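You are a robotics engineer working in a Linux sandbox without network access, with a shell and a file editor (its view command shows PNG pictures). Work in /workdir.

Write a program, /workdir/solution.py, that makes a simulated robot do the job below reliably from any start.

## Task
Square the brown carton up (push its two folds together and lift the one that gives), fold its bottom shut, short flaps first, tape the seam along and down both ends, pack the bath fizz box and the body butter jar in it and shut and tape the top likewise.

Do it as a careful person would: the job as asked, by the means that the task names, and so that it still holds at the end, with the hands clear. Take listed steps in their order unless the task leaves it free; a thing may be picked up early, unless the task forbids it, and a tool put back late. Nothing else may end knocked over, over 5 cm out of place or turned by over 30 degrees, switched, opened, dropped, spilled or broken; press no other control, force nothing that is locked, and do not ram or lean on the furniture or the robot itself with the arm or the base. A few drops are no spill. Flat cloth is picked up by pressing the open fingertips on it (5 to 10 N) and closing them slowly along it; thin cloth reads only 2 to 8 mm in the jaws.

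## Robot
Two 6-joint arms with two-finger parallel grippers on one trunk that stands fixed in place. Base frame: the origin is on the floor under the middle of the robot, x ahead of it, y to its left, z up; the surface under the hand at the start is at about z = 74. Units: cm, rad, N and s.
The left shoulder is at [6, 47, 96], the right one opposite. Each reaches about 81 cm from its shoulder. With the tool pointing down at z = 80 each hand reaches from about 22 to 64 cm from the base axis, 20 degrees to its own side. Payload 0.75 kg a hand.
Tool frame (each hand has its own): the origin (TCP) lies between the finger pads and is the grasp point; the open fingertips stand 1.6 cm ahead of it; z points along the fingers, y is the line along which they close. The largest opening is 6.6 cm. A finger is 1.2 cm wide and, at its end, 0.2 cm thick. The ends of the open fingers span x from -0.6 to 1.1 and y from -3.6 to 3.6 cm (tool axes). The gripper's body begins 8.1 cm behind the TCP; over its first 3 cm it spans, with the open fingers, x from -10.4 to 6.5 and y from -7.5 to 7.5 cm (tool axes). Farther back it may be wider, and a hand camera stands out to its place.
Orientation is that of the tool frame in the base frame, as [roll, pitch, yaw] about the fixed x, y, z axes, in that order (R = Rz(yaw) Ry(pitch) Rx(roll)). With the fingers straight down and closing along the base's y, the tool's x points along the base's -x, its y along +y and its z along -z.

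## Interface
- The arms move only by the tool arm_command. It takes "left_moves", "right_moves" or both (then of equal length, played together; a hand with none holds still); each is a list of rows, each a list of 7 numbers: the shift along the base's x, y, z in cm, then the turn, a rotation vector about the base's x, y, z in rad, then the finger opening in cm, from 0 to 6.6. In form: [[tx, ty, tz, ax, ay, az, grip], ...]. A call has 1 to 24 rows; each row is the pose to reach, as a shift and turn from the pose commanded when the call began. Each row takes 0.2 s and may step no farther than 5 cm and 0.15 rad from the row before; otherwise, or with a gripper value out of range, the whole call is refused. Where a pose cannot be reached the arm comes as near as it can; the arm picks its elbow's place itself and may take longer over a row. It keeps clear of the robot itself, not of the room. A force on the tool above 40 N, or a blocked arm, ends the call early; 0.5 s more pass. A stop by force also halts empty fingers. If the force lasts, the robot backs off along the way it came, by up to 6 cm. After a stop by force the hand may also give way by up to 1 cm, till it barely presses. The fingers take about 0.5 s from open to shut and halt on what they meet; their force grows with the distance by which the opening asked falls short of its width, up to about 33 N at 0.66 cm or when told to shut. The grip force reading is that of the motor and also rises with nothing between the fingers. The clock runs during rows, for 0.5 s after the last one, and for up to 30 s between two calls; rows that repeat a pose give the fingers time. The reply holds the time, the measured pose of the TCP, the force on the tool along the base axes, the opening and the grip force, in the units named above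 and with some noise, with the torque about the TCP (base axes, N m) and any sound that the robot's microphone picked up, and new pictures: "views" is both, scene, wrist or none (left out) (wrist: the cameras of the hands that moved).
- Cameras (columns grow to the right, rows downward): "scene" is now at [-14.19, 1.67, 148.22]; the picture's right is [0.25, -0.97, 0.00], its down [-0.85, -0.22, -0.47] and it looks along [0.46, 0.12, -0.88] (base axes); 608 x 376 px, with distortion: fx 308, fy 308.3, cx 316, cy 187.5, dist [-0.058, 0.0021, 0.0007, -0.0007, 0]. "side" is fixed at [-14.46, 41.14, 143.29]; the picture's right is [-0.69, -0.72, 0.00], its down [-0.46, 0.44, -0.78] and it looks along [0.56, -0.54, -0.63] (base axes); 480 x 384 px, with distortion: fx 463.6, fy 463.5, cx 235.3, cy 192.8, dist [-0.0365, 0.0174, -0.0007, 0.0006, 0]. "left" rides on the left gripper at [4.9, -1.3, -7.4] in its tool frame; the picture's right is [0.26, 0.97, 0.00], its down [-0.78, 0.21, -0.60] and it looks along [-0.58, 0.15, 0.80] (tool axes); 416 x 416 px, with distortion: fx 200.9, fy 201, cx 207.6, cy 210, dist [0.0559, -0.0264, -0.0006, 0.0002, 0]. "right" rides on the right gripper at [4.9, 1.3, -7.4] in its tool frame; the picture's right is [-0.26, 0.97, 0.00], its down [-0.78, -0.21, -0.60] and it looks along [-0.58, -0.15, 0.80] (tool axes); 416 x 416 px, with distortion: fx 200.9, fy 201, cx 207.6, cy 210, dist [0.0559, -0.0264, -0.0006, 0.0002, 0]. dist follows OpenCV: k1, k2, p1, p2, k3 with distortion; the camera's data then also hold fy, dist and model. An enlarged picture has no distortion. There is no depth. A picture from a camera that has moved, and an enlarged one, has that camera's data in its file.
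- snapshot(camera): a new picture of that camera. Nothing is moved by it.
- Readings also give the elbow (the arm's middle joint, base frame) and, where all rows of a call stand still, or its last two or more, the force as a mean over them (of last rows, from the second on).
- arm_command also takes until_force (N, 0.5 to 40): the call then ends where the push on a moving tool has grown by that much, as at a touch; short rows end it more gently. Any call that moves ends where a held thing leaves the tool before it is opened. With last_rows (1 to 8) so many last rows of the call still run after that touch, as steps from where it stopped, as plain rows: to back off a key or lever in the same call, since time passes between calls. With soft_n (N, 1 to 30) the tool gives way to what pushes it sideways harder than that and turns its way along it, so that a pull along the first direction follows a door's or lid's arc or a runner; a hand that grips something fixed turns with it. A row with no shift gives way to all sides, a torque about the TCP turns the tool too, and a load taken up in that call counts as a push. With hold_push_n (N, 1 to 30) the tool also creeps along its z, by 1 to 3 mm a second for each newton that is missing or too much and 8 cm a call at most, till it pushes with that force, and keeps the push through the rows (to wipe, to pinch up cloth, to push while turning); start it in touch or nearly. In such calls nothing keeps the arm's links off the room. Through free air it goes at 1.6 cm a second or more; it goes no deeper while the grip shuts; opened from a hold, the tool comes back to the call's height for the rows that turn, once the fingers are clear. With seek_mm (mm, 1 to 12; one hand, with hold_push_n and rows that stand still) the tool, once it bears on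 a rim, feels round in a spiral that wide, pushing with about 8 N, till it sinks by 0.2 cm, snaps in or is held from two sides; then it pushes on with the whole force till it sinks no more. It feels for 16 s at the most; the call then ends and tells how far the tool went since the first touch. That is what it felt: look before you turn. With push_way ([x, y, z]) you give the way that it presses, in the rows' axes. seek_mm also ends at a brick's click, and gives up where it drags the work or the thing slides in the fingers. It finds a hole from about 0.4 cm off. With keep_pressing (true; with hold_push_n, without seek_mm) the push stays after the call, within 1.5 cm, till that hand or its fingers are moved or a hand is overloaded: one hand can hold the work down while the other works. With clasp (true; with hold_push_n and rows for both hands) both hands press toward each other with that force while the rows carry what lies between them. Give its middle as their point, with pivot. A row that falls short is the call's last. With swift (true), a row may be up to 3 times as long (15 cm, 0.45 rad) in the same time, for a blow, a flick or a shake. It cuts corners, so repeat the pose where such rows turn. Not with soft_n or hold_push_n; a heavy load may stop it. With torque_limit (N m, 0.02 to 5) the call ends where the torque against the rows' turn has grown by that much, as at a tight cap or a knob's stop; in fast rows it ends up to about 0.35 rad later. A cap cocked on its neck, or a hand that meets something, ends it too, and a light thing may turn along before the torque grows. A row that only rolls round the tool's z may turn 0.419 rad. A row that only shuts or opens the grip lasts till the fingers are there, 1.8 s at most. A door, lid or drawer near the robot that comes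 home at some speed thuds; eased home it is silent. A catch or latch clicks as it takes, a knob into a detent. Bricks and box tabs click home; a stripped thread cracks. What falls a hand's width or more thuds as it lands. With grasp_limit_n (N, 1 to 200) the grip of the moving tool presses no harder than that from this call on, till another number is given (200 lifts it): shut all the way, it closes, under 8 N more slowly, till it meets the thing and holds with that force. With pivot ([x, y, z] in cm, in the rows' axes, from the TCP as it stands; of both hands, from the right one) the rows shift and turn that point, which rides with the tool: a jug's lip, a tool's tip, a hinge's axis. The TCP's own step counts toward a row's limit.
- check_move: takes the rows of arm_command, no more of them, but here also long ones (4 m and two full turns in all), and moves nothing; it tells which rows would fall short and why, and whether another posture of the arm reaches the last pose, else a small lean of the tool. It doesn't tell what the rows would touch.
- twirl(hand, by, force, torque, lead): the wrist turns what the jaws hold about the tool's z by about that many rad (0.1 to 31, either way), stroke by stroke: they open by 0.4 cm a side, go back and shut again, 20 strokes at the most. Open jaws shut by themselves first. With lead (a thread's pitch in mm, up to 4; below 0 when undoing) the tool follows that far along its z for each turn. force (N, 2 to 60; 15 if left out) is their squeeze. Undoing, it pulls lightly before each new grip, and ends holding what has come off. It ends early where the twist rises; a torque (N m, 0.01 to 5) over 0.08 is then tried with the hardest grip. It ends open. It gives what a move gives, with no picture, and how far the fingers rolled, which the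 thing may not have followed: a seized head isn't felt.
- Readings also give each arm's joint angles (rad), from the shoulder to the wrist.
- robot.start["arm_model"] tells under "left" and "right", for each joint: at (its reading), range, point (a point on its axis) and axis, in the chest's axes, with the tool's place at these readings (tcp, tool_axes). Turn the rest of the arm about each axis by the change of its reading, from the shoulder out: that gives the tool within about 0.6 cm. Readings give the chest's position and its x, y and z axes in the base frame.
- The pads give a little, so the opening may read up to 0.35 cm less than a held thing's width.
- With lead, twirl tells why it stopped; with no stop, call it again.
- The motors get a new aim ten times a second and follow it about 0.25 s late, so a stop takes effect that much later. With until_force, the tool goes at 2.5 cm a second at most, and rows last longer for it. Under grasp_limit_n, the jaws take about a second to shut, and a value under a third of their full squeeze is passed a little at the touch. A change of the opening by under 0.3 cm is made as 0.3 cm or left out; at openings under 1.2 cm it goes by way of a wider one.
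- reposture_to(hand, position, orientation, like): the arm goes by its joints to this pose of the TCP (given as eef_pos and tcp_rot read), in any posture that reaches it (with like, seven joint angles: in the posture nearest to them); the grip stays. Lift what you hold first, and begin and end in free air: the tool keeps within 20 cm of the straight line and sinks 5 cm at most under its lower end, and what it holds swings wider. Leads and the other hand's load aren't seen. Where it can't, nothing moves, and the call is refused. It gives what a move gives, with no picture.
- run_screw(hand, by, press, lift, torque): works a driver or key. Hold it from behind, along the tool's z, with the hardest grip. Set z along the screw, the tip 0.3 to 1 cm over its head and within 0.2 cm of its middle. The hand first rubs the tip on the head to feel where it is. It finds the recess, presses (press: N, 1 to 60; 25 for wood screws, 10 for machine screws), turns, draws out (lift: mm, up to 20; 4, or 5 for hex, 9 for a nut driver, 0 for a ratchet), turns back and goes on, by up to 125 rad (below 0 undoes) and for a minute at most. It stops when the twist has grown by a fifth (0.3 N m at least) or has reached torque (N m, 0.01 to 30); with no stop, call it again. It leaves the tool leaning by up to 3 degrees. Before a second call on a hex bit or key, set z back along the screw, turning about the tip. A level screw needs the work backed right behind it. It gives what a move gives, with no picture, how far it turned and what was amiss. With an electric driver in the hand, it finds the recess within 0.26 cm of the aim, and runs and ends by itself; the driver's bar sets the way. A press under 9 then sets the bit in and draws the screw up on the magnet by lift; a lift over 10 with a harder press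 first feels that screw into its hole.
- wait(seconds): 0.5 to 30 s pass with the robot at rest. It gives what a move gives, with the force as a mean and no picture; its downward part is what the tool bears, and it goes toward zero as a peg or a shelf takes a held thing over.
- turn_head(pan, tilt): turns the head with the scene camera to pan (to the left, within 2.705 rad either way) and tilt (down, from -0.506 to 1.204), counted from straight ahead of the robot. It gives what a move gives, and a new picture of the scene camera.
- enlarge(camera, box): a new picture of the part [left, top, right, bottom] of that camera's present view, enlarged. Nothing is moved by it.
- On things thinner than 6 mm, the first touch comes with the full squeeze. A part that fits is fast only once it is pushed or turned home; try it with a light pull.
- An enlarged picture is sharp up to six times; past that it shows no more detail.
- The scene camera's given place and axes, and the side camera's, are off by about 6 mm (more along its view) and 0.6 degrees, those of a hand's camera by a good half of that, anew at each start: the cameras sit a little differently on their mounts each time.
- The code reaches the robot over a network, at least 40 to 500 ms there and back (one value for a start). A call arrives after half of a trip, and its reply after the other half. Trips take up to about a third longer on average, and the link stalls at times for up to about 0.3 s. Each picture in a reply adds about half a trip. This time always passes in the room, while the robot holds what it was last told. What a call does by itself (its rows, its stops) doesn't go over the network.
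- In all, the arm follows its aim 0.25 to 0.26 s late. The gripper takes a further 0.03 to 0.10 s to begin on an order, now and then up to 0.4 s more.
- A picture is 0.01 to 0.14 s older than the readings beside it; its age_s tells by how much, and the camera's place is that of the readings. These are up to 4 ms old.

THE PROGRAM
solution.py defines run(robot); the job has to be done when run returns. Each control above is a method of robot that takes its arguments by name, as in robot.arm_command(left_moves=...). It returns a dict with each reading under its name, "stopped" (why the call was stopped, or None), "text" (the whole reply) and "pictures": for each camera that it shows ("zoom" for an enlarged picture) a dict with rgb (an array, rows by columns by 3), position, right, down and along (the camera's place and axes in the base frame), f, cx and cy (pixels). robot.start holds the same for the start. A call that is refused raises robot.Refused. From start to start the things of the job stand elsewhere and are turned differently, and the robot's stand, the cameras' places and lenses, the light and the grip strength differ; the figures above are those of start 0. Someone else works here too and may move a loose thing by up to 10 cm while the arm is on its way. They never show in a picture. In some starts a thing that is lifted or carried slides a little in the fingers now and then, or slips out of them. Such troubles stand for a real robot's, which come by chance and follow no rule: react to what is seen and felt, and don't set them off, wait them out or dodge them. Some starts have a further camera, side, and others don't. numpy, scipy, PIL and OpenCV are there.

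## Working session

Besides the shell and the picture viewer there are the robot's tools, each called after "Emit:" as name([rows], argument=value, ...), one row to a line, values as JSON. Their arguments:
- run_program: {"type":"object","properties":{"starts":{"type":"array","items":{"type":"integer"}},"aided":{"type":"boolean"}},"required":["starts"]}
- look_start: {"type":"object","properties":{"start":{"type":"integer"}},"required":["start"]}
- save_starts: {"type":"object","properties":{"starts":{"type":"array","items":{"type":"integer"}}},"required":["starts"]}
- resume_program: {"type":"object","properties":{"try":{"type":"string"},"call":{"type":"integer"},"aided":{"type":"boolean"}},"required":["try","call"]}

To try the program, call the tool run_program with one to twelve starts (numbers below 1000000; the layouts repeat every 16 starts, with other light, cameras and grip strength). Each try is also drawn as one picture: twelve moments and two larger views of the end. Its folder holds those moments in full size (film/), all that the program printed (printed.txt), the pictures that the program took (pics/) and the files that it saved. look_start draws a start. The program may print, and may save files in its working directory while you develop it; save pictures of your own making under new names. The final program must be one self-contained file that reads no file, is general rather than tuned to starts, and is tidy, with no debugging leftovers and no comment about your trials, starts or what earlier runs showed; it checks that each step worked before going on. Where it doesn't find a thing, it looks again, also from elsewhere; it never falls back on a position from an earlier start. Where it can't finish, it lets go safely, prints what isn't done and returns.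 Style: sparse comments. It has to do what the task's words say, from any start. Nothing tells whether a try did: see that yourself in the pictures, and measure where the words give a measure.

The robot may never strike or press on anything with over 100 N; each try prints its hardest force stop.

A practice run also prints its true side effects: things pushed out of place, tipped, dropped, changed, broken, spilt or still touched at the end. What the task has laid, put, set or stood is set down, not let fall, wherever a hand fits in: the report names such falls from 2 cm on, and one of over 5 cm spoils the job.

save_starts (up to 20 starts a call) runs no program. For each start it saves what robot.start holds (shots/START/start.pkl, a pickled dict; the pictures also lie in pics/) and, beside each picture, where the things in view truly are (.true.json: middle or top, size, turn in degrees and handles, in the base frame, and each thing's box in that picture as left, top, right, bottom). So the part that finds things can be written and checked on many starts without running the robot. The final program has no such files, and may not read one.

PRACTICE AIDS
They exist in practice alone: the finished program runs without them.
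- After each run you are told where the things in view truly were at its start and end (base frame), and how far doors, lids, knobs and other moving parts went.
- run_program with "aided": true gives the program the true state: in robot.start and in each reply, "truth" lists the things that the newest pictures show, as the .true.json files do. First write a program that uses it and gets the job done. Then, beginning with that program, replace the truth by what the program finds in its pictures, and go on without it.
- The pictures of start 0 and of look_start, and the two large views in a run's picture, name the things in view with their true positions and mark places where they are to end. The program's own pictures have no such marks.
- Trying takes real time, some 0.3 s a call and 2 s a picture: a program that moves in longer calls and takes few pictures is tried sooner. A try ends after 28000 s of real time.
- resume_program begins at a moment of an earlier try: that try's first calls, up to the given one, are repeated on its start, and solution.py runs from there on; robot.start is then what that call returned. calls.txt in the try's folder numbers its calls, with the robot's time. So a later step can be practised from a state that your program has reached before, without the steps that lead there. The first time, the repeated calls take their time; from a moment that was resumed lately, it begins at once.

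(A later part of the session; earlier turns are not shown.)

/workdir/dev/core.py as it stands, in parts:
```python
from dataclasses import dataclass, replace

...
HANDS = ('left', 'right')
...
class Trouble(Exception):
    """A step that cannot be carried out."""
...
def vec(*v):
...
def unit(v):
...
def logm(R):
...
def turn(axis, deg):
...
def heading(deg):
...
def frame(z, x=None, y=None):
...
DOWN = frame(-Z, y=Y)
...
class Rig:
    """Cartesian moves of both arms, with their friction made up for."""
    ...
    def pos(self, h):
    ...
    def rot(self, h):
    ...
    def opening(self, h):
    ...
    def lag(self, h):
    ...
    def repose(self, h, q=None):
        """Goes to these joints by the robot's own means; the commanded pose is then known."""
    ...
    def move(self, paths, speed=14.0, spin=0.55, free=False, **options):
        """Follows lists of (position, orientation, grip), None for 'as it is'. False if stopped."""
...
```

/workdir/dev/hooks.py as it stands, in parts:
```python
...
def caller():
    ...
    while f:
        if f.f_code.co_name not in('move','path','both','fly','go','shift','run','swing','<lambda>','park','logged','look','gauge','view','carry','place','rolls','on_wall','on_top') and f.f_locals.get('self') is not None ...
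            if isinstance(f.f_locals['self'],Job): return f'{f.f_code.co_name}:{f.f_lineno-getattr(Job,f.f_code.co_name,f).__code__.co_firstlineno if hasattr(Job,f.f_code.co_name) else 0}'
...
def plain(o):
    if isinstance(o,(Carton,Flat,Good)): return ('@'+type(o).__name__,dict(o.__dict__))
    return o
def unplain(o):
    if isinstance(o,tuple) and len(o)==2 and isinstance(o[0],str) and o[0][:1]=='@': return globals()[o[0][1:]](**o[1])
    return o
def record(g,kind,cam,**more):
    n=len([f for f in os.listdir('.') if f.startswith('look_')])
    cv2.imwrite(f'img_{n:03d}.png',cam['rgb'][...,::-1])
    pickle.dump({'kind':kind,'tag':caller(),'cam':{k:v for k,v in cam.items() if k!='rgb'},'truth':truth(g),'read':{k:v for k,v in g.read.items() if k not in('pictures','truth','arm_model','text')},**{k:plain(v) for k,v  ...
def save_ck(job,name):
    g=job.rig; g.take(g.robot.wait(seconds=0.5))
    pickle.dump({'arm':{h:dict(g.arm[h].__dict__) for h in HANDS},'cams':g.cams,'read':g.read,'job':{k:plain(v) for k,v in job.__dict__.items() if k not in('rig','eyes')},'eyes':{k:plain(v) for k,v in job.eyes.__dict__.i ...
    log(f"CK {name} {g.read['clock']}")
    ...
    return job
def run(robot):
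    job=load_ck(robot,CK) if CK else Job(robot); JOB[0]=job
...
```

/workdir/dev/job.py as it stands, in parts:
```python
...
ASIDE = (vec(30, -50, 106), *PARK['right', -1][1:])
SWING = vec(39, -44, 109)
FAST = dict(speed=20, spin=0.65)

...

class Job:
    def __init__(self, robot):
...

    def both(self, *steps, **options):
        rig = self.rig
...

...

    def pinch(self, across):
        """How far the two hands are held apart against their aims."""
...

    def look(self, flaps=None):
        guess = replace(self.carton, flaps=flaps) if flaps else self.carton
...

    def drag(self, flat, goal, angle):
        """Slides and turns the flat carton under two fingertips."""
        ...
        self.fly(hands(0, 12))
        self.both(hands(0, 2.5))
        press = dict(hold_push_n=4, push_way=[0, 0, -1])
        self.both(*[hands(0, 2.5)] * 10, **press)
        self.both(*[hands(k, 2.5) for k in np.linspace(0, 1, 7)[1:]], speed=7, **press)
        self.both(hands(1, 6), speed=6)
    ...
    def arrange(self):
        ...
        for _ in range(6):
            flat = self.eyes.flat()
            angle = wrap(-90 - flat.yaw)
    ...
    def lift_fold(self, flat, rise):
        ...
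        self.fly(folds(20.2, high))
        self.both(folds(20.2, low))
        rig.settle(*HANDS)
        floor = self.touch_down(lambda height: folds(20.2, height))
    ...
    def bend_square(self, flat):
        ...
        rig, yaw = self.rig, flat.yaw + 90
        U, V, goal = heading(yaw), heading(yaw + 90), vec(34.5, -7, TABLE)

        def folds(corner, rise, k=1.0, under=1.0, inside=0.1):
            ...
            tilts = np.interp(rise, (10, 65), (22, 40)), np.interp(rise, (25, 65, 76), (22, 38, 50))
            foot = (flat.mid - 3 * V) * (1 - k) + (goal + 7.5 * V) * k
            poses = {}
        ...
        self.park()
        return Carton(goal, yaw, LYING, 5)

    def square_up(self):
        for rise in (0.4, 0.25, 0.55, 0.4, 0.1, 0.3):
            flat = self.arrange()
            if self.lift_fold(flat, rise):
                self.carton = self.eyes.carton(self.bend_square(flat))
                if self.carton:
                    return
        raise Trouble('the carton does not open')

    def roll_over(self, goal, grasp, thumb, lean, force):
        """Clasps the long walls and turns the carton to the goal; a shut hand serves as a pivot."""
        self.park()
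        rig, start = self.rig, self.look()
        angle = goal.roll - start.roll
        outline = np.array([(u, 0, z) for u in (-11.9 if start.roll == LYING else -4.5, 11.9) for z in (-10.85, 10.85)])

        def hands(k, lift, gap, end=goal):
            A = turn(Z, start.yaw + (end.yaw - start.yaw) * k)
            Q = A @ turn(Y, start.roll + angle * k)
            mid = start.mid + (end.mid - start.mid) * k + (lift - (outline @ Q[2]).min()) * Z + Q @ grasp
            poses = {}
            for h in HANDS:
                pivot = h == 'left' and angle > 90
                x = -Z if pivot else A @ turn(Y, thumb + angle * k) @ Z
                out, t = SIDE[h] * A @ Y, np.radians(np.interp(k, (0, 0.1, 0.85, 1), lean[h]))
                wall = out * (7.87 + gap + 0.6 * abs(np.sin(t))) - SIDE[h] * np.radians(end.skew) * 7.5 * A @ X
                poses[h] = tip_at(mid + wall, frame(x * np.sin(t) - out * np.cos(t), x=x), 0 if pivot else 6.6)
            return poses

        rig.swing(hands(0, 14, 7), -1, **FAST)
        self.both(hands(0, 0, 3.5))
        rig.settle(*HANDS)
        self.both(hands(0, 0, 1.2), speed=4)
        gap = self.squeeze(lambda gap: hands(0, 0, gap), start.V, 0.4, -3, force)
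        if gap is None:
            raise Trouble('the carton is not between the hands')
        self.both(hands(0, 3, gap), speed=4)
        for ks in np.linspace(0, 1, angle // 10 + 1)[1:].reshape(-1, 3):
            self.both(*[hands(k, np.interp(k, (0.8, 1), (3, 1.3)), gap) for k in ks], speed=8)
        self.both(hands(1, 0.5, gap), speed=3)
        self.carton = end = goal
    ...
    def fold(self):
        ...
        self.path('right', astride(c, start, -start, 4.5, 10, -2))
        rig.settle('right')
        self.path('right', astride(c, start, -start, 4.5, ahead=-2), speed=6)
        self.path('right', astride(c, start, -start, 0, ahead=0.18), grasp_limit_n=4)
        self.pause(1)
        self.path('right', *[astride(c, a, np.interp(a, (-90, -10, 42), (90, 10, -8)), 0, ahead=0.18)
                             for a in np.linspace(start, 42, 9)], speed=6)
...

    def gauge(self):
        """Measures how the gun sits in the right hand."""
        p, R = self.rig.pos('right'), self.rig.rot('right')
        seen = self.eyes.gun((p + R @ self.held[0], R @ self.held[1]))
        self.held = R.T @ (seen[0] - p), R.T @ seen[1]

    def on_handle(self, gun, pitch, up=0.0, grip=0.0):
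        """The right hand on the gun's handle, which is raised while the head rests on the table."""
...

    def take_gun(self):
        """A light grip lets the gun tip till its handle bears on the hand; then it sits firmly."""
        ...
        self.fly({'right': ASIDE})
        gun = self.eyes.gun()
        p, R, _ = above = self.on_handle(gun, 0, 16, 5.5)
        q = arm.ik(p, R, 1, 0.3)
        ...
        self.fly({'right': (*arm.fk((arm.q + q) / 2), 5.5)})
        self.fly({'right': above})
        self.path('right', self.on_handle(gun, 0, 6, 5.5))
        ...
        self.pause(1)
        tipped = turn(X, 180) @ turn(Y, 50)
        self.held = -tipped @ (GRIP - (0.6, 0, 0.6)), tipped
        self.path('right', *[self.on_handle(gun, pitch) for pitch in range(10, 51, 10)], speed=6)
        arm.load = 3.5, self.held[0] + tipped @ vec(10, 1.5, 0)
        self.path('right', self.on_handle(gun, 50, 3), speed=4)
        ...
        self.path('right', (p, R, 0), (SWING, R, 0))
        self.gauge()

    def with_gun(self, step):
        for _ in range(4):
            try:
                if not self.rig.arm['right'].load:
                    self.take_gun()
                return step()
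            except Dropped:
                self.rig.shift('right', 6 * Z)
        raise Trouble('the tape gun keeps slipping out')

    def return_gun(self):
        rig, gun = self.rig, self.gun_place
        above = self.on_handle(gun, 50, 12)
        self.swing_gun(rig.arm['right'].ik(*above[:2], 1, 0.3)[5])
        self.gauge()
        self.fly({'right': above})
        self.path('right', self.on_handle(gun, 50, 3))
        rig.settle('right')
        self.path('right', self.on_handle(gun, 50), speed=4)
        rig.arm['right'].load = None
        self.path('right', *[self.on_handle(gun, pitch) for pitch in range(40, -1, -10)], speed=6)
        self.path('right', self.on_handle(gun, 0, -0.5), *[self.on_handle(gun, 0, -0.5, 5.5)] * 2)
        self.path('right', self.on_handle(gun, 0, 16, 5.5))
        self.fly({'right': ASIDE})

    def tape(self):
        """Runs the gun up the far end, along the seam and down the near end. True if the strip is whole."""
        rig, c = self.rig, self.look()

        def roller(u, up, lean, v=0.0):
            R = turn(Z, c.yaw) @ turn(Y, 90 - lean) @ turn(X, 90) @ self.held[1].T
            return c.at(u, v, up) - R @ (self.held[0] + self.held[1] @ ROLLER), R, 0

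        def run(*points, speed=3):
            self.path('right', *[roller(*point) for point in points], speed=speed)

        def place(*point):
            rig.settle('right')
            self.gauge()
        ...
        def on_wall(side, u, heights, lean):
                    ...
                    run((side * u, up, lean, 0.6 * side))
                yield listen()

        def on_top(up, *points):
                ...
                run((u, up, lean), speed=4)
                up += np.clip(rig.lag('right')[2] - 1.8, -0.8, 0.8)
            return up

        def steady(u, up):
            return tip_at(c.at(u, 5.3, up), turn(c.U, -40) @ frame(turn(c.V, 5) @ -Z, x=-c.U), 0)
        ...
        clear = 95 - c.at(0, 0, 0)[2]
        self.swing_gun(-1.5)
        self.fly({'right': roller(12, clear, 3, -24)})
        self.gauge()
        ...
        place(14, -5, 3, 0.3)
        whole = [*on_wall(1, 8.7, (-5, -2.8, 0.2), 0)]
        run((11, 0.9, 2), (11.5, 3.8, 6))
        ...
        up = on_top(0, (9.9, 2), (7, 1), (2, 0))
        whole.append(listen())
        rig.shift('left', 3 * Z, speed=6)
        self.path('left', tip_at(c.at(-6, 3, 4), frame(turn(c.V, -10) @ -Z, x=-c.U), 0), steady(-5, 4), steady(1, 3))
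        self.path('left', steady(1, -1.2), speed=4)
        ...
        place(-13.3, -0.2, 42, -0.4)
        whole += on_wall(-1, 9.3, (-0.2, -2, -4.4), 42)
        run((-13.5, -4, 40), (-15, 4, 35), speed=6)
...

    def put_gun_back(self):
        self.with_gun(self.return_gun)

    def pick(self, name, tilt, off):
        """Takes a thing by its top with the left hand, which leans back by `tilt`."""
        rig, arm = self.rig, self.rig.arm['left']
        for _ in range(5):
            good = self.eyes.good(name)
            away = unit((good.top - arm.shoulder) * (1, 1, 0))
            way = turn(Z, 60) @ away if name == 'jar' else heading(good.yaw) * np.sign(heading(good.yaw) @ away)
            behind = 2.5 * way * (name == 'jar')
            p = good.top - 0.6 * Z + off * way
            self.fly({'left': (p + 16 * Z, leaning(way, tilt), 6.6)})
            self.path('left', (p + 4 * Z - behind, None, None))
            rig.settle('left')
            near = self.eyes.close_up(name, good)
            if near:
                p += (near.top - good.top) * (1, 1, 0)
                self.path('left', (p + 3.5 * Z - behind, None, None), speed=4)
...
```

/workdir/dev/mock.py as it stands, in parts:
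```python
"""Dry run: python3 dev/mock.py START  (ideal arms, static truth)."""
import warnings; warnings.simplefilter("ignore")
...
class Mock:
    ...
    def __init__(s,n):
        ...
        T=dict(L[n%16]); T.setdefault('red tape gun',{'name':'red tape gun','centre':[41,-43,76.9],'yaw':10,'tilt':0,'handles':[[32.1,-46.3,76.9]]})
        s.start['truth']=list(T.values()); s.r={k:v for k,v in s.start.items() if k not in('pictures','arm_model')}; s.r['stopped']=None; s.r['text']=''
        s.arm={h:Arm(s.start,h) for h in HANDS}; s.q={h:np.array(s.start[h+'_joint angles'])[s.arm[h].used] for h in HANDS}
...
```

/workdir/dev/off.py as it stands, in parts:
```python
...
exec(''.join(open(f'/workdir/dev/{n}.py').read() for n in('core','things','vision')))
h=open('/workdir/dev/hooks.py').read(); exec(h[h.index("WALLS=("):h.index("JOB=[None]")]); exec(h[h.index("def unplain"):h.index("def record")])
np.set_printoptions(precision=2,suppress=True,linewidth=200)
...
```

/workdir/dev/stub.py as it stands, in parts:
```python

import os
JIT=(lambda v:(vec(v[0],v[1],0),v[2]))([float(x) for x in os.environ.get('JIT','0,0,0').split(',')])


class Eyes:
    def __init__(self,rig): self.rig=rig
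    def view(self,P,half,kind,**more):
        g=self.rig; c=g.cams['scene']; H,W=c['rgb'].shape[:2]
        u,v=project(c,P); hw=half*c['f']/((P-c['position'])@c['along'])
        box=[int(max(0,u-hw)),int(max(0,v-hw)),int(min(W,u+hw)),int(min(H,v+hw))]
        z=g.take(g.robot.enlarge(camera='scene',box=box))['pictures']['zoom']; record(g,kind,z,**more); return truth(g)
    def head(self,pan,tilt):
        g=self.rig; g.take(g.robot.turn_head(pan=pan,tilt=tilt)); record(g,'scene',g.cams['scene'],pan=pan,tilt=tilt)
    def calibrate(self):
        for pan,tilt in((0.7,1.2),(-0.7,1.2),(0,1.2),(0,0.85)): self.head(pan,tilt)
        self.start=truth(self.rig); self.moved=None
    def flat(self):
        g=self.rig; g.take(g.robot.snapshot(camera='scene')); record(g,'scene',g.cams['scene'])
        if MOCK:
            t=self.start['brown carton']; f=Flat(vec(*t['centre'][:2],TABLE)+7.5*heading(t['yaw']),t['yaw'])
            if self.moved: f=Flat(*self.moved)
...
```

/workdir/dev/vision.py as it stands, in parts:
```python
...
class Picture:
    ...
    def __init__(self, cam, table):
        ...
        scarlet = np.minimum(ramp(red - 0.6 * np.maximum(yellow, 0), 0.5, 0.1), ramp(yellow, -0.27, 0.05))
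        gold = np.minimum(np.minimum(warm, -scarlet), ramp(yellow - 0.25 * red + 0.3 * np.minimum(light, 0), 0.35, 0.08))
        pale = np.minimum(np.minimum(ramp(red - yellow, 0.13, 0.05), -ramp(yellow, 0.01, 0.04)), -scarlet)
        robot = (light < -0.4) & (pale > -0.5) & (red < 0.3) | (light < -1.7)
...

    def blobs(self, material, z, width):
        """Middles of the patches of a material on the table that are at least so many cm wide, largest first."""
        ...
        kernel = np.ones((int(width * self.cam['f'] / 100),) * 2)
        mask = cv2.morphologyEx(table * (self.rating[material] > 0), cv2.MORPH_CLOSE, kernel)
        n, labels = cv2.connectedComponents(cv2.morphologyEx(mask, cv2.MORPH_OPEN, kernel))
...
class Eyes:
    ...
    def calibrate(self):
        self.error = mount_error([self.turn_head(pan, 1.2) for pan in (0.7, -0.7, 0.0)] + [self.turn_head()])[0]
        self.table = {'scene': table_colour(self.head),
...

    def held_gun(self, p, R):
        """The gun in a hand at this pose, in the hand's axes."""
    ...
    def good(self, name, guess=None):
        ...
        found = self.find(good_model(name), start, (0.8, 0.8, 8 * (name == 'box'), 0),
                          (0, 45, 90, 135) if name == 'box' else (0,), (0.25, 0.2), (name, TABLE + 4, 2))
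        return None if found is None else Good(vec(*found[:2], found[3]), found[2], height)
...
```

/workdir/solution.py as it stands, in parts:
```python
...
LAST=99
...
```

View /workdir/pics/m.png

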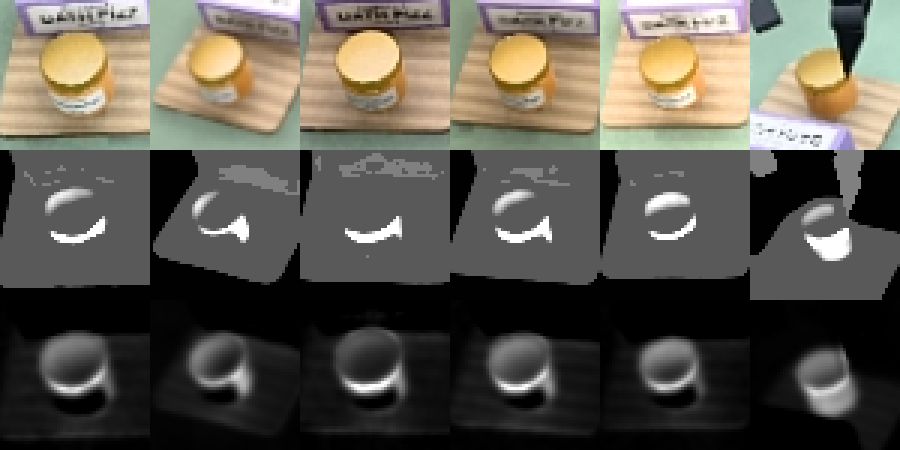

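```bash
cd /workdir && python3 - <<'E'
s=open('dev/vision.py').read()
s=s.replace("""        gold = np.minimum(np.minimum(warm, -scarlet), ramp(yellow - 0.25 * red + 0.3 * np.minimum(light, 0), 0.35, 0.08))
""","""        lit = yellow + 0.3 * np.minimum(light, 0)
        gold = np.minimum(np.minimum(warm, -scarlet), np.maximum(ramp(lit - red / 4, 0.35, 0.08), ramp(lit - red, 0.02, 0.05)))
""")
s=s.replace("def blobs(self, material, z, width):","def blobs(self, material, z, width, rightmost=-70):")
s=s.replace("table * (self.rating[material] > 0), cv2","table * (self.rating[material] > 0) * (points[..., 1] > rightmost), cv2")
s=s.replace("(name, TABLE + 4, 2))","(name, TABLE + 4, 1.4, -25))")
open('dev/vision.py','w').write(s)
E
OMP_NUM_THREADS=1 python3 dev/t7.py | cut -d' ' -f1,2,3- | sed 's/flat.*box/box/' | tr '\n' ';'; OMP_NUM_THREADS=1 python3 dev/t6.py | grep -v -E '^carton (spla|fold|tape|squa|roll)'; python3 dev/t5.py | tail -8 | grep jar
```

```text
 0 box [1.4 0.5] jar [1.9 0.9]; 1 box [-0.3  0.5] jar [0.4 0.8]; 2 box [0.6 0.5] jar [2.6 1.1]; 3 box [0.7 0.3] jar None; 4 box [0.2 1. ] jar None; 5 box [ 0.6 -0.7] jar [2.5 0.1]; 6 box [1.  0.4] jar [0.9 0.2]; 7 box [0.5 0.4] jar [1.9 1.3]; 8 box [0.1 0.8] jar [1.6 1.3]; 9 box [-1.9  1.1] jar [0.  1.5];10 box [2.4 0.5] jar [2.3 0.9];11 box [-0.9 -0.1] jar [0.6 0.7];12 box [ 0.7 -0.5] jar [2.3 0.2];13 box [-0.7  0.2] jar [-1. -0.];14 box [1. 0.] jar [ 0.6 -0.1];15 box [-0.5 -0.6] jar [ 0.2 -0.2];pack:3 0 0 pack:17 1 0 NONE runs/066_start16 46 jar pick:4 [array([0., 0., 0.]), array([0., 0., 0.])]
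pack:3 1 0 pack:17 1 1 pack:3 0 0 pack:17 1 0 pack:3 1 0 pack:17 1 1 pack:3 0 0 pack:17 0 0 NONE runs/066_start28 42 jar pick:4 []
pack:3 0 0 pack:3 0 0 pack:17 1 0 NONE runs/066_start25 45 jar pick:4 [array([0., 1., 0.]), array([0., 0., 0.])]
pack:3 1 0 pack:17 1 1 
box              18 [-0.11 -0.11 -0.02  0.  ] [0.08 0.1  0.29 0.  ] match 0.71 [0.11 0.04 0.43]
jar              15 [-0.06 -0.1   0.    0.  ] [0.19 0.13 0.   0.  ] match 0.47 [0.   0.01 0.26]
gun              19 [-0.    0.09 -0.19  0.  ] [0.1  0.05 0.15 0.  ] match 0.65 [ 0.05 -0.04  0.93]
flat             58 [ 0.01 -0.13  0.59  0.  ] [0.12 0.13 0.46 0.  ] match 0.86 [0.01 0.12 1.01]
guntape:43        9 [ 0.24  0.02 -0.24  0.  ] [0.07 0.24 0.09 0.  ] match 0.59 [ 0.04 -0.04  0.28]
guntape:45        9 [-0.11 -0.16 -0.4   0.  ] [0.37 0.16 0.16 0.  ] match 0.51 [ 0.02 -0.04  0.26]
guntape:57        7 [ 0.31 -0.09  0.31  0.  ] [0.22 0.29 0.47 0.  ] match 0.65 [0.03 0.04 0.29]
guntape:63        7 [ 0.24 -0.25 -0.2   0.  ] [0.09 0.19 0.06 0.  ] match 0.57 [ 0.02 -0.03  0.27]
carton pack 270  15 [ 0.05 -0.15 -0.28 -0.89] [0.07 0.13 0.21 0.57] match 0.93 [0.06 0.25 2.57]
flat [ 0.2  -0.35  2.03  0.  ] 053_start7 9
guntape:45 [-0.67 -0.05 -0.4   0.  ] 066_start16 32
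guntape:57 [ 0.31 -0.68 -0.01  0.  ] 066_start17 32
guntape:57 [ 0.66  0.11 -0.26  0.  ] 066_start25 32
flat [-0.66 -0.31  0.58  0.  ] 066_start26 11
start16 jar [144. 172. 150.] [ 0.17 -0.13  0.   -0.37] [0.67 0.   0.  ]
start25 jar [107. 125. 108.] [0.23 0.11 0.   0.06] [0.71 0.   0.  ]
start26 jar [145. 172. 155.] [ 0.38 -0.49  0.   -0.29] [0.91 0.   0.  ]
start28 jar [135. 153. 128.] [-0.21 -0.44  0.   -0.16] [0.67 0.   0.  ]
```

```bash
cd /workdir && cp dev/job.py dev/job_old.py && python3 - <<'E'
s=open('dev/job.py').read()
def sub(old,new,count=1):
    global s
    assert s.count(old)>=1,old
    s=s.replace(old,new,count)
def between(a,b,new):
    global s
    i=s.index(a); j=s.index(b,i) if b else len(s)
    s=s[:i]+new+s[j:]
sub("SWING = vec(39, -44, 109)\n","SWING, LYING_AT = vec(39, -44, 109), vec(34.5, -7, TABLE)\n")
between("class Job:","    def both(",'''def seen(what, found):
    if found is None:
        raise Trouble(f'the {what} is not to be seen')
    return found


def check_unmoved(before, now):
    if np.linalg.norm(now.mid - before.mid) > 1.5 or abs(wrap(now.yaw - before.yaw)) > 6:
        raise Trouble('the carton has been moved')


class Job:
    """Each step starts from a new look, so that it can be tried again."""

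    def __init__(self, robot):
        self.rig = Rig(robot)
        self.eyes = Eyes(self.rig)
        self.flat = self.carton = self.span = None
        self.gun = self.gun_place = self.held = self.picked_at = None
        self.goods = {}
        self.pinned = False

''')
sub('''    def pinch(self, across):''','''    def retreat(self, *hands):
        """Draws empty hands back along their fingers and parks them; a hand that holds something only rises."""
        rig = self.rig
        for h in hands:
            loaded = rig.arm[h].load
            back = rig.pos(h) - (0 if loaded else 4) * rig.rot(h)[:, 2]
            grip = 0 if loaded else max(rig.opening(h) + 1, 3)
            with suppress(Trouble):
                rig.move({h: [(rig.pos(h), None, grip), (back, None, None)]}, speed=5, grasp_limit_n=12 if loaded and h == 'left' else 200)
                rig.go(h, vec(*back[:2], max(back[2], 112 if loaded and h == 'right' else 103)), speed=10)
        for h in hands:
            if not rig.arm[h].load:
                rig.repose(h)
                rig.swing({h: PARK[h, 1]}, 1, **FAST)
        self.pinned &= 'left' not in hands

    def persist(self, step, hands):
        for tries_left in (3, 2, 1, 0):
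            try:
                return step()
            except Trouble:
                if not tries_left:
                    raise
                self.retreat(*hands)

    def pinch(self, across):''')
between("    def look(self","    def drag(",'''    def look(self, flaps=None, loose=(0, 0, 0, 0)):
        guess = replace(self.carton, flaps=flaps or self.carton.flaps)
        self.carton = seen('carton', self.eyes.carton(guess, loose))
        return self.carton

    def look_flat(self):
        self.flat = seen('flat carton', self.eyes.flat(self.flat))
        return self.flat

    def look_for(self, name):
        good = self.eyes.good(name, self.goods.get(name))
        if good is None:
            self.fly({'left': (vec(26, 40, 110), DOWN, 6.6)})
            good = self.eyes.good(name)
            self.park('left')
        self.goods[name] = seen(name, good)
        return good

    def survey(self):
        for h in HANDS:
            self.rig.repose(h)
        self.rig.swing({'right': ASIDE}, -1, **FAST)
        self.park('left')
        self.eyes.calibrate()
        box, jar = self.look_for('box'), self.look_for('jar')
        p, R = self.gun = self.gun_place = seen('tape gun', self.eyes.gun())
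        goods = min(jar.top[1] - 2.9, box.top[1] - np.abs(heading(box.yaw))[:2] @ (2.4, 6.3))
        self.span = (p + R @ vec(12.9, 2.6, 0))[1] + 5.4, goods

''')
sub('''        self.both(hands(0, 2.5))
        press =''','''        self.both(hands(0, 2.5))
        check_unmoved(flat, self.look_flat())
        self.flat = Flat(goal, flat.yaw + angle)
        press =''')
sub("flat = self.eyes.flat()","flat = self.look_flat()")
sub('''        self.both(folds(20.2, low))
        rig.settle''','''        self.both(folds(20.2, {h: 4 for h in HANDS}))
        check_unmoved(flat, self.look_flat())
        self.both(folds(20.2, low))
        rig.settle''')
sub("U, V, goal = heading(yaw), heading(yaw + 90), vec(34.5, -7, TABLE)","U, V = heading(yaw), heading(yaw + 90)")
sub("(goal + 7.5 * V) * k","(LYING_AT + 7.5 * V) * k")
sub("        return Carton(goal, yaw, LYING, 5)\n","")
between("    def square_up(","    def gauge(",'''    def square_up(self):
        for rise in (0.4, 0.25, 0.55, 0.4, 0.1, 0.3):
            self.carton = self.carton and self.eyes.carton(self.carton)
            if self.carton:
                return
            flat = self.arrange()
            if self.lift_fold(flat, rise):
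                self.carton = Carton(LYING_AT, flat.yaw + 90, LYING, 5)
                self.bend_square(flat)
        raise Trouble('the carton does not open')

    def roll_over(self, first, goal, grasp, thumb, lean, force):
        """Clasps the long walls and turns the carton to the goal; a shut hand serves as a pivot."""
        self.park()
        rig, start = self.rig, self.look()
        angle = goal.roll - first
        outline = np.array([(u, 0, z) for u in (-11.9 if first == LYING else -4.5, 11.9) for z in (-10.85, 10.85)])

        def hands(share, lift, gap, end=goal):
            k = 1 if start.roll == goal.roll else share
            A = turn(Z, start.yaw + (end.yaw - start.yaw) * share)
            Q = A @ turn(Y, first + angle * k)
            mid = start.mid + (end.mid - start.mid) * share + (lift - (outline @ Q[2]).min()) * Z + Q @ grasp
            poses = {}
            for h in HANDS:
                pivot = h == 'left' and angle > 90
                x = -Z if pivot else A @ turn(Y, thumb + angle * k) @ Z
                out, t = SIDE[h] * A @ Y, np.radians(np.interp(k, (0, 0.1, 0.85, 1), lean[h]))
                wall = out * (7.87 + gap + 0.6 * abs(np.sin(t))) - SIDE[h] * np.radians(end.skew) * 7.5 * A @ X
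                poses[h] = tip_at(mid + wall, frame(x * np.sin(t) - out * np.cos(t), x=x), 0 if pivot else 6.6)
            return poses

        rig.swing(hands(0, 14, 7), -1, **FAST)
        check_unmoved(start, self.look())
        self.both(hands(0, 0, 3.5))
        rig.settle(*HANDS)
        self.both(hands(0, 0, 1.2), speed=4)
        gap = self.squeeze(lambda gap: hands(0, 0, gap), start.V, 0.4, -3, force)
        if gap is None:
            raise Trouble('the carton is not between the hands')
        self.both(hands(0, 3, gap), speed=4)
        for ks in np.linspace(0, 1, angle // 10 + 1)[1:].reshape(-1, 3):
            self.both(*[hands(k, np.interp(k, (0.8, 1), (3, 1.3)), gap) for k in ks], speed=8)
        self.carton = end = goal
        for lift in np.arange(0.7, -2 if first == LYING else 0, -0.4):
            self.both(hands(1, lift, gap), speed=3)
            if max(rig.lag(h)[2] for h in HANDS) > 0.05:
                break
        for _ in range(4):
            c = self.look()
            if abs(c.skew) < 1.8 and np.linalg.norm(c.mid - goal.mid) < 0.8 and abs(c.yaw - goal.yaw) < 3:
                break
            new = Carton(end.mid + np.clip(goal.mid - c.mid, -3, 3), end.yaw + np.clip(goal.yaw - c.yaw, -6, 6),
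                         goal.roll, end.skew - c.skew)
            self.both(hands(1, lift + 0.6, gap, end), hands(1, lift + 0.6, gap, new), hands(1, lift, gap, new), speed=2.5)
            end = new
        self.both(hands(1, lift, 3, end), speed=3)
        self.both(hands(1, 16, 7, end), speed=20)
        rig.swing({h: PARK[h, 1] for h in HANDS}, 1, **FAST)
        c = self.look()
        if abs(c.skew) > 5 or np.linalg.norm(c.mid - goal.mid) > 3 or abs(c.yaw - goal.yaw) > 8:
            raise Trouble('the carton does not stand square in its place')

    def stand_up(self):
        goal = Carton(vec(32.5, -6, TABLE), -14, BOTTOM_UP)
        self.carton = self.eyes.carton(self.carton) or self.eyes.carton(goal)
        if self.carton is None:
            self.square_up()
        self.roll_over(LYING, goal, vec(-2, 0, 3.5), 90, {'left': (0, 0, 0, 0), 'right': (0, 0, 0, 0)}, 14)

    def turn_over(self):
        goal = Carton(vec(37, np.clip(self.span[1] - 14, -6, -4), TABLE), -18, TOP_UP)
        self.carton = seen('carton', self.eyes.carton(self.carton) or self.eyes.carton(goal))
        self.roll_over(BOTTOM_UP, goal, vec(1, 0, 0), 17, {'left': (30, 25, 25, 48), 'right': (-12, -9, 15, 20)}, 19)

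    def splay(self):
        """Bends the long flaps outward, so that they stay out of the way."""
        c = self.look(loose=(8, 8, 0, 0))

        def hands(angle, up=0.0):
            return {h: raised(on_long_flap(c, h, angle, 22, off=-0.6), up) for h in HANDS}

        if max(c.flaps[:2]) < -35:
            return
        self.fly(hands(20, 7))
        check_unmoved(c, self.look())
        self.both(hands(20))
        self.rig.settle(*HANDS)
        self.both(*map(hands, range(0, -106, -15)), speed=7)
        self.both(hands(-80), hands(-50, 1), hands(-50, 9), speed=12)
        self.park()
        if max(self.look((-50, -50, 0, 0), (15, 15, 0, 0)).flaps[:2]) > -35:
            raise Trouble('a long flap does not stay out')

    def fold_short_flaps(self):
        """Ends with a left fingertip on each of them."""
        rig, c = self.rig, self.look(loose=(4, 4, 10, 10))
        self.fly({'left': on_end(c, 'left', -13, 3, 13), 'right': on_end(c, 'right', 12.7, -4, 11, 1, 12)})
        check_unmoved(c, self.look())
        self.both({'left': on_end(c, 'left', -13, -0.5, 0.3), 'right': on_end(c, 'right', 12.7, -0.5, 5.9, 1, 12)})
        rig.settle(*HANDS)
        self.path('left', on_end(c, 'left', -11, -0.5, 0), speed=4)
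        self.path('right', *[on_far_flap(c, a) for a in (0, 15, 30, 45, 60, 75, 90, 100)], speed=5)
        self.path('left', on_end(c, 'left', -11.8, -0.5, 1), on_end(c, 'left', -11.8, -0.3, 5.9), speed=8)
        self.path('left', *[on_near_flap(c, a) for a in range(0, 91, 15)], speed=5)
        self.path('left', *[on_end(c, 'left', u, 2.3, up) for u, up in ((-3.6, -0.9), (-2.4, -2), (-1.3, -3.1))], speed=4)
        self.path('right', on_end(c, 'right', 7, -1, 3, 5.6), on_end(c, 'right', 9, -8, 10, 5.6), speed=8)
        self.fly({'right': raised(astride(c, -50, 40, 4.5, 12, -2), 3)})
        if min(self.look((*c.flaps[:2], 95, 103), (4, 4, 20, 20)).flaps[2:]) < 45:
            raise Trouble('a short flap is not down')

    def fold_right_flap(self):
        """The right hand takes it by its far end, and stays on it."""
        rig, c = self.rig, self.look(loose=(0, 10, 0, 0))
        start = c.flaps[1]
        self.fly({'right': raised(astride(c, start, -start, 4.5, 12, -2), 2)})
        self.path('right', astride(c, start, -start, 4.5, 10, -2))
        rig.settle('right')
        self.path('right', astride(c, start, -start, 4.5, ahead=-2), speed=6)
        self.path('right', astride(c, start, -start, 0, ahead=0.18), grasp_limit_n=4)
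        self.pause(1)
        self.path('right', *[astride(c, a, np.interp(a, (-90, -10, 42), (90, 10, -8)), 0, ahead=0.18)
                             for a in np.linspace(start, 42, 9)], speed=6)
        self.path('right', astride(c, 45, 0, 3.5, 5.5), grasp_limit_n=200, speed=3)
        self.path('right', *[astride(c, a, tilt, 3.5, r) for a, tilt, r in
                             ((55, 12, 5.4), (65, 24, 5.3), (78, 35, 5.2), (90, 35, 5))], speed=5)
        self.path('right', astride(c, 90, 35, 3.5, 5, 0.8), speed=3)
        if self.look((c.flaps[0], 85, 90, 90), (4, 15, 0, 0)).flaps[1] < 45:
            raise Trouble('the right flap is not down')
        self.path('left', on_end(c, 'left', -2, 2.5, 0), on_end(c, 'left', -3, 4, 9), speed=8)

    def fold_left_flap(self):
        self.fly({'left': raised(on_last_flap(self.carton, -62, r=10), 6)})
        c = self.look(loose=(10, 4, 0, 0))
        self.path('left', on_last_flap(c, -75, r=9.5))
        self.path('left', *[on_last_flap(c, a) for a in range(-75, 91, 15)], speed=6)
        self.path('left', raised(on_last_flap(c, 90), -1), speed=3)
        if self.look((88, 88, 90, 90), (15, 4, 0, 0)).flaps[0] < 45:
            raise Trouble('the left flap is not down')
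        self.pinned = True
        self.path('right', astride(c, 90, 35, 3.5, 5, -3), astride(c, 90, 35, 3.5, 0, -12), speed=10)
        self.park('right')

    def pin(self):
        """Sees to it that the left hand keeps both long flaps down."""
        if not self.pinned or min(self.look(loose=(6, 6, 0, 0)).flaps[:2]) < 65:
            self.retreat('left')
            c = self.look(loose=(15, 15, 0, 0))
            self.fly({'left': raised(on_last_flap(c, 90), 9)})
            self.rig.settle('left')
            self.path('left', raised(on_last_flap(c, 90), -1), speed=4)
            self.pinned = True
        return self.look((90, 90, 90, 90))

''')
between("    def gauge(","    def on_handle(",'''    def gauge(self):
        """Measures how the gun sits in the right hand."""
        self.held = seen('gun in the hand', self.eyes.held_gun(self.rig.pos('right'), self.rig.rot('right')))

''')
sub('''        gun = self.eyes.gun()
        p, R, _ = above''','''        gun = self.look_for_gun()
        p, R, _ = above''')
sub('''    def take_gun(self):''','''    def look_for_gun(self):
        """A gun that someone has moved has its place there from then on."""
        gun = seen('tape gun', self.eyes.gun(self.gun))
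        if self.gun and np.linalg.norm(gun[0] - self.gun[0]) > 3:
            self.gun_place = gun
        self.gun = gun
        return gun

    def take_gun(self):''')
sub('''        rig.settle('right')
        self.path('right', self.on_handle(gun, 0, 0, 5.5), speed=6)''','''        rig.settle('right')
        if not self.eyes.gun_stays(gun):
            raise Trouble('the tape gun has been moved')
        self.gun = None
        self.path('right', self.on_handle(gun, 0, 0, 5.5), speed=6)''')
sub('''        tipped = turn(X, 180) @ turn(Y, 50)
        self.held = -tipped @ (GRIP - (0.6, 0, 0.6)), tipped
''','''        if rig.opening('right') < 1.5:
            raise Trouble('the handle is not in the hand')
        self.held = -TIPPED @ HELD_AT, TIPPED
''')
sub("self.held[0] + tipped @ vec(10, 1.5, 0)","self.held[0] + TIPPED @ vec(10, 1.5, 0)")
between("        self.gauge()\n\n    def with_gun","        above = self.on_handle(gun, 50, 12)",'''
    def lay_gun_down(self):
        rig, (origin, G) = self.rig, self.gun_place
        gun = origin + G @ X * (GRIP + self.held[1].T @ self.held[0])[0] * -0.8, G
''')
sub('''        self.gauge()
        self.fly({'right': above})''','''        self.fly({'right': above})''')
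between("    def tape(self):","        def roller(",'''    def put_gun_back(self):
        if not self.rig.arm['right'].load:
            self.take_gun()
        self.lay_gun_down()
        origin, G = self.gun = seen('tape gun', self.eyes.gun(self.gun_place))
        off = origin - self.gun_place[0] + (G - self.gun_place[1]) @ vec(9, 0, 0)
        if np.linalg.norm(off) > 4 or G[:, 0] @ self.gun_place[1][:, 0] < 0.93:
            raise Trouble('the tape gun is not back in its place')

    def tape(self):
        """Runs the gun up the far end, along the seam and down the near end."""
        rig = self.rig
        if not rig.arm['right'].load:
            self.take_gun()
        self.swing_gun(-1.5)
        c = self.pin()

''')
sub("        self.swing_gun(-1.5)\n        self.fly({'right': roller(12","        self.fly({'right': roller(12")
sub("        whole = [*on_wall(1,","        listen()\n        sounds = [*on_wall(1,")
s=s.replace("whole.append(","sounds.append(").replace("whole += on_wall","sounds += on_wall")
sub("        rig.shift('left', 3 * Z, speed=6)\n","        self.pinned = False\n        rig.shift('left', 3 * Z, speed=6)\n")
sub('''                up += np.clip(rig.lag('right')[2] - 1.8, -0.8, 0.8)
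''','''                up += np.clip(rig.lag('right')[2] - 1.8, -0.8, 0.8)
                if rig.lag('right') @ c.U > 2:
                    raise Trouble('the roller has caught')
''')
between("        self.gauge()\n        self.look()\n        print(whole)",None,'''        self.gauge()
        c = self.look(loose=(6, 6, 0, 0))
        unbroken = 'rip' in sounds[0] + sounds[1] and 'snap' not in ''.join(sounds[2:6])
        if not unbroken or min(c.flaps[:2]) < 70 or not self.eyes.taped(c):
            raise Trouble('the strip of tape is not whole')
        self.carton = replace(c, flaps=(90, 90, 90, 90))

    def pick(self, name, good, tilt, off):
        """Takes a thing by its top with the left hand, which leans back by `tilt`."""
        rig, arm = self.rig, self.rig.arm['left']
        away = unit((good.top - arm.shoulder) * (1, 1, 0))
        way = turn(Z, 60) @ away if name == 'jar' else heading(good.yaw) * np.sign(heading(good.yaw) @ away)
        behind = 2.5 * way * (name == 'jar')
        p = good.top - 0.6 * Z + off * way
        self.fly({'left': (p + 16 * Z, leaning(way, tilt), 6.6)})
        self.path('left', (p + 4 * Z - behind, None, None))
        rig.settle('left')
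        error = seen(name, self.eyes.close_up(name, good)).top - good.top
        p += error - way * (error @ way) * (name == 'box') - error[2] / 2 * Z
        self.path('left', (p + 3.5 * Z - behind, None, None), speed=4)
        rig.settle('left')
        self.path('left', (p - behind, None, None), (p, None, None), speed=4)
        self.path('left', (None, None, 0), grasp_limit_n=12)
        self.pause(0.5)
        if rig.opening('left') < 4:
            raise Trouble(f'the {name} is not in the hand')
        arm.load, self.picked_at = (1.5, np.zeros(3)), (p, arm.R, 0)
        self.path('left', (vec(*p[:2], 97), None, None), speed=10)

    def release(self):
        self.rig.arm['left'].load = None
        self.path('left', (None, None, min(6.6, self.rig.opening('left') + 1.2)), grasp_limit_n=200)

    def pack(self, name, tilt, off, u, v, slide):
        rig, c = self.rig, self.look(loose=(4, 4, 4, 4))

        def inside(du, dv, up):
            return c.at(u + off + du, v + dv, up - 8.3 + self.goods[name].height), leaning(c.U, tilt), None

        if not rig.arm['left'].load:
            if self.eyes.packed(name, c):
                return
            good = self.look_for(name)
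            if abs((good.top - c.mid) @ c.U) < 10 and abs((good.top - c.mid) @ c.V) < 7:
                return
            self.pick(name, good, tilt, off)
        self.path('left', inside(0, 4 - v, 18))
        rig.settle('left')
        c = self.look()
        self.path('left', inside(0, 0, 6), speed=8)
        self.path('left', inside(0, 0, 0.3), inside(slide, 0, 0), speed=4)
        self.release()
        self.path('left', inside(0, 0, 6), speed=6)
        self.path('left', inside(-1, 4 - v, 16))
        self.park('left')
        if not self.eyes.packed(name, self.look()):
            raise Trouble(f'the {name} is not in the carton')

    def pack_box(self):
        self.pack('box', 18, 1.8, -2.4, -2.3, -0.8)

    def pack_jar(self):
        self.pack('jar', 30, 0, 6.3, 2, 0.3)

    def let_go(self):
        """Sets down what the hands still hold, and clears them away."""
        self.retreat(*HANDS)
        if self.rig.arm['right'].load:
            self.lay_gun_down()
        if self.rig.arm['left'].load:
            self.path('left', raised(self.picked_at, 18))
            self.path('left', self.picked_at, speed=5)
            self.release()
            self.retreat('left')

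    def steps(self):
        """What is to be done: the goal, a step toward it, and the hands that back off if it goes wrong."""
        def shut(end):
            return [(f'fold the {end} shut', self.splay, HANDS),
                    (f'fold the {end} shut', self.fold_short_flaps, HANDS),
                    (f'fold the {end} shut', self.fold_right_flap, ['right']),
                    (f'fold the {end} shut', self.fold_left_flap, ['left']),
                    (f'tape the {end}', self.tape, ['right']),
                    ('put the tape gun back', self.put_gun_back, ['right'])]

        return [('find the things', self.survey, HANDS),
                ('square the carton up', self.square_up, HANDS),
                ('stand it bottom up', self.stand_up, HANDS),
                *shut('bottom'),
                ('turn it over', self.turn_over, HANDS),
                ('open the top', self.splay, HANDS),
                ('pack the bath fizz box', self.pack_box, ['left']),
                ('pack the body butter jar', self.pack_jar, ['left']),
                *shut('top')]


def run(robot):
    job = Job(robot)
    steps = job.steps()
    for i, (_, step, hands) in enumerate(steps):
        try:
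            job.persist(step, hands)
        except (Trouble, robot.Refused) as trouble:
            print(f'Stopped: {trouble}. Not done:', ', '.join(dict.fromkeys(goal for goal, *_ in steps[i:])))
            with suppress(Trouble, robot.Refused):
                job.let_go()
            return
    print('The carton is packed and taped.')
''')
open('dev/job.py','w').write(s)
s=open('dev/core.py').read()
s=s.replace("from dataclasses import","from contextlib import suppress\nfrom dataclasses import",1); open('dev/core.py','w').write(s)
s=open('dev/vision.py').read()
sub('''    def held_gun(self''','''    def gun_stays(self, gun):
        return self.zoom(gun[0] + gun[1] @ vec(9, 1.5, 0), 19).match(placed(GUN, *gun))[1] < 0.2

    def held_gun(self''')
sub("self.error = mount_error([self.turn_head(pan, 1.2) for pan in (0.7, -0.7, 0.0)] + [self.turn_head()])[0]","self.error = mount_error([self.turn_head(pan, 1.2) for pan in (0.7, -0.7, 0.0)] + [self.turn_head()])[0]")
open('dev/vision.py','w').write(s)

# hooks
s=open('dev/hooks.py').read()
i=s.index('def run(robot):')
s=s[:i]+'''def watch(name,err):
    f=getattr(Eyes,name)
    def g(self,*a,**k):
        self.rig.note=(name,a); r=f(self,*a,**k)
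        try: e=err(self.rig,truth(self.rig),r,*a) if r is not None and truth(self.rig) else ''
        except Exception as x: e='?'
        log(f'SEE {name} {caller()} {"NONE" if r is None else r if isinstance(r,(bool,np.bool_)) else fmt(np.r_[r.mid[:2],r.yaw,r.skew,r.flaps],0) if isinstance(r,Carton) else ""} err {e} m={fmt(LASTM[0],2)}'); return r
    setattr(Eyes,name,g)
LASTM=[()]
if not MOCK:
    _match=Picture.match
    def match(self,m): LASTM[0]=_match(self,m); return LASTM[0]
    Picture.match=match
    _shot=Eyes.shot
    def shot(self,reply,name):
        cam=_shot(self,reply,name); n=getattr(self.rig,'note',('?',())); record(self.rig,n[0],cam,name=name,args=[plain(a) for a in n[1]],head={k:v for k,v in (self.head or {}).items() if k!='rgb'},error=self.error,table=self.table); return cam
    Eyes.shot=shot
    def e_carton(g,T,r,*a):
        t=true_carton(T); return fmt(np.r_[(r.mid-t.mid)[:2],r.yaw-t.yaw,abs(r.skew)-abs(t.skew)])+' F'+fmt(np.subtract(r.flaps,t.flaps),0)+('' if t.roll==r.roll else ' WRONG ROLL')
    def e_flat(g,T,r,*a): t=carton_truth(T); return fmt(np.r_[(r.mid-t.c)[:2],wrap(r.yaw-bearing(t.R[:,0]))])
    def e_gun(g,T,r,*a): o,R=gun_truth(T,r[1]); return fmt(np.r_[r[0]-o,wrap(bearing(r[1][:,0])-bearing(R[:,0]))])
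    def e_held(g,T,r,p,Q):
        o,R=gun_truth(T,Q@r[1]); V=unit(-R[:,2]*(1,1,0)); return fmt((p+Q@(r[0]+r[1]@ROLLER)-o-R@ROLLER)@np.column_stack([np.cross(V,Z),V,Z]))+' grip '+fmt(-r[1].T@r[0]-HELD_AT)+' rot '+fmt(np.degrees(logm(TIPPED.T@r[1])),0)
    def e_good(g,T,r,n,*a): t=T[{'box':'bath fizz box','jar':'body butter jar'}[n]]; return fmt(np.r_[r.top[:2]-t['centre'][:2],r.top[2]-t['foot_top_z'][1]])
    for n,e in(('carton',e_carton),('flat',e_flat),('gun',e_gun),('held_gun',e_held),('good',e_good),('close_up',e_good),('gun_stays',lambda *a:''),('taped',lambda *a:''),('packed',lambda *a:'')): watch(n,e)
_retreat=Job.retreat
def retreat(self,*hands):
    e=sys.exc_info()[1]
    if e: log('RETRY',traceback.format_exc()[-500:]); print(f"retry t={self.rig.read['clock']:.0f}",traceback.extract_tb(e.__traceback__)[1].name,str(e)[:70])
    _retreat(self,*hands)
Job.retreat=retreat
def run(robot):
    job=load_ck(robot,CK) if CK else Job(robot); JOB[0]=job
    for i,(_,step,hands) in enumerate(job.steps()):
        if i<=STAGE or i>LAST: continue
        log(f'== {i} {step.__name__}')
        try: job.persist(step,hands)
        except Exception as e:
            log('FAILED',traceback.format_exc()[-900:]); print('FAILED in',i,step.__name__,repr(e)[:150])
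            if MOCK: raise
            return
        save_ck(job,str(i))
    print('done')
if MOCK:
    _drag=Job.drag
    def drag(self,flat,goal,angle):
        _drag(self,flat,goal,angle); self.eyes.moved=(goal,flat.yaw+angle)
    Job.drag=drag
    Job.squeeze=lambda self,hands,across,first,last,pinch:(self.both(hands((first+last)/2)),(first+last)/2)[1]
    _lift=Job.lift_fold; Job.lift_fold=lambda self,*a:(_lift(self,*a),self.both({h:tip_at(a[0].mid+SIDE[h]*17.2*Y+(0.3 if h=="left" else 7)*Z,inward(h,0,20),0) for h in HANDS}),True)[2]
'''
sub("'job':{k:plain(v) for k,v in job.__dict__.items() if k not in('rig','eyes')},'eyes':{k:plain(v) for k,v in job.eyes.__dict__.items() if k!='rig'}}","'job':{k:plain(v) for k,v in job.__dict__.items() if k not in('rig','eyes')},'eyes':{k:plain(v) for k,v in job.eyes.__dict__.items() if k not in('rig','last')}}")
sub("    if isinstance(o,(Carton,Flat,Good)): return","    if isinstance(o,dict) and set(o)<={'box','jar'}: return {k:plain(v) for k,v in o.items()}\n    if isinstance(o,(Carton,Flat,Good)): return")
sub("def unplain(o):\n","def unplain(o):\n    if isinstance(o,dict) and set(o)<={'box','jar'}: return {k:unplain(v) for k,v in o.items()}\n")
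sub("'rolls','on_wall','on_top')","'rolls','on_wall','on_top','look_flat','look_for','look_for_gun')")
sub("    cv2.imwrite(f'img_{n:03d}.png',cam['rgb'][...,::-1])","    cv2.imwrite(f'img_{n:03d}.png',cam['rgb'][...,::-1],[cv2.IMWRITE_PNG_COMPRESSION,1])")
open('dev/hooks.py','w').write(s)
open('dev/stub.py','w').write('''

import os
JIT=(lambda v:(vec(v[0],v[1],0),v[2]))([float(x) for x in os.environ.get('JIT','0,0,0').split(',')])
class Eyes:
    def __init__(self,rig): self.rig=rig; self.was=None; self.asked=set()
    def calibrate(self): self.start=truth(self.rig); self.moved=None
    def flat(self,guess=None):
        t=self.start['brown carton']; return Flat(*self.moved) if self.moved else Flat(vec(*t['centre'][:2],TABLE)+7.5*heading(t['yaw']),t['yaw'])
    def carton(self,guess,loose=None):
        new=guess.roll!=self.was; self.was=guess.roll; return replace(guess,skew=0,mid=guess.mid+JIT[0]*new,yaw=guess.yaw+JIT[1]*new)
    def gun(self,guess=None): t=self.start['red tape gun']; return vec(*t['handles'][0]),turn(Z,t['yaw'])
    def gun_stays(self,gun): return True
    def held_gun(self,p,R): return -TIPPED@HELD_AT,TIPPED
    def good(self,name,guess=None):
        t=self.start[{'box':'bath fizz box','jar':'body butter jar'}[name]]; return Good(vec(*t['centre'][:2],t['foot_top_z'][1]),t['yaw'],t['size'][2])
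    def close_up(self,name,good): return self.good(name)
    def packed(self,name,c): r=name in self.asked; self.asked.add(name); return r
    def taped(self,c): return True
''')
s=open('dev/mock.py').read()
s=s.replace("s.r['stopped']=None;","s.r['stopped']=None; s.r['heard']='rip';"); open('dev/mock.py','w').write(s)
E
./res.py core,things,stub,job,hooks 99; for n in 0 1 7 10; do python3 dev/mock.py $n 2>&1 | tail -8; done
```

```text
done
calls 392 clock 722
left qmin [ 0.44 -0.09  0.82 -2.37 -1.41 -1.36] qmax [1.38 0.97 2.21 0.85 1.6  2.99]
right qmin [-0.39 -0.42  0.94 -2.83 -1.66 -2.79] qmax [1.84 0.88 2.65 1.57 1.66 3.  ]
done
calls 403 clock 748
left qmin [ 0.31 -0.09  0.82 -2.37 -1.41 -1.74] qmax [1.38 0.97 2.26 0.85 1.6  2.99]
right qmin [-0.39 -0.42  0.86 -2.83 -1.66 -2.79] qmax [1.84 0.88 2.65 1.57 1.71 3.  ]
done
calls 392 clock 724
left qmin [ 0.26 -0.11  0.82 -2.37 -1.41 -1.51] qmax [1.38 0.97 2.28 0.85 1.6  2.99]
right qmin [-0.39 -0.42  0.71 -2.83 -1.66 -2.79] qmax [1.84 0.88 2.65 1.57 1.68 3.  ]
done
calls 392 clock 722
left qmin [ 0.25 -0.09  0.82 -2.37 -1.41 -1.84] qmax [1.38 0.97 2.21 0.85 1.6  2.99]
right qmin [-0.39 -0.42  0.94 -2.83 -1.66 -2.79] qmax [1.84 0.88 2.65 1.57 1.67 3.  ]
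```

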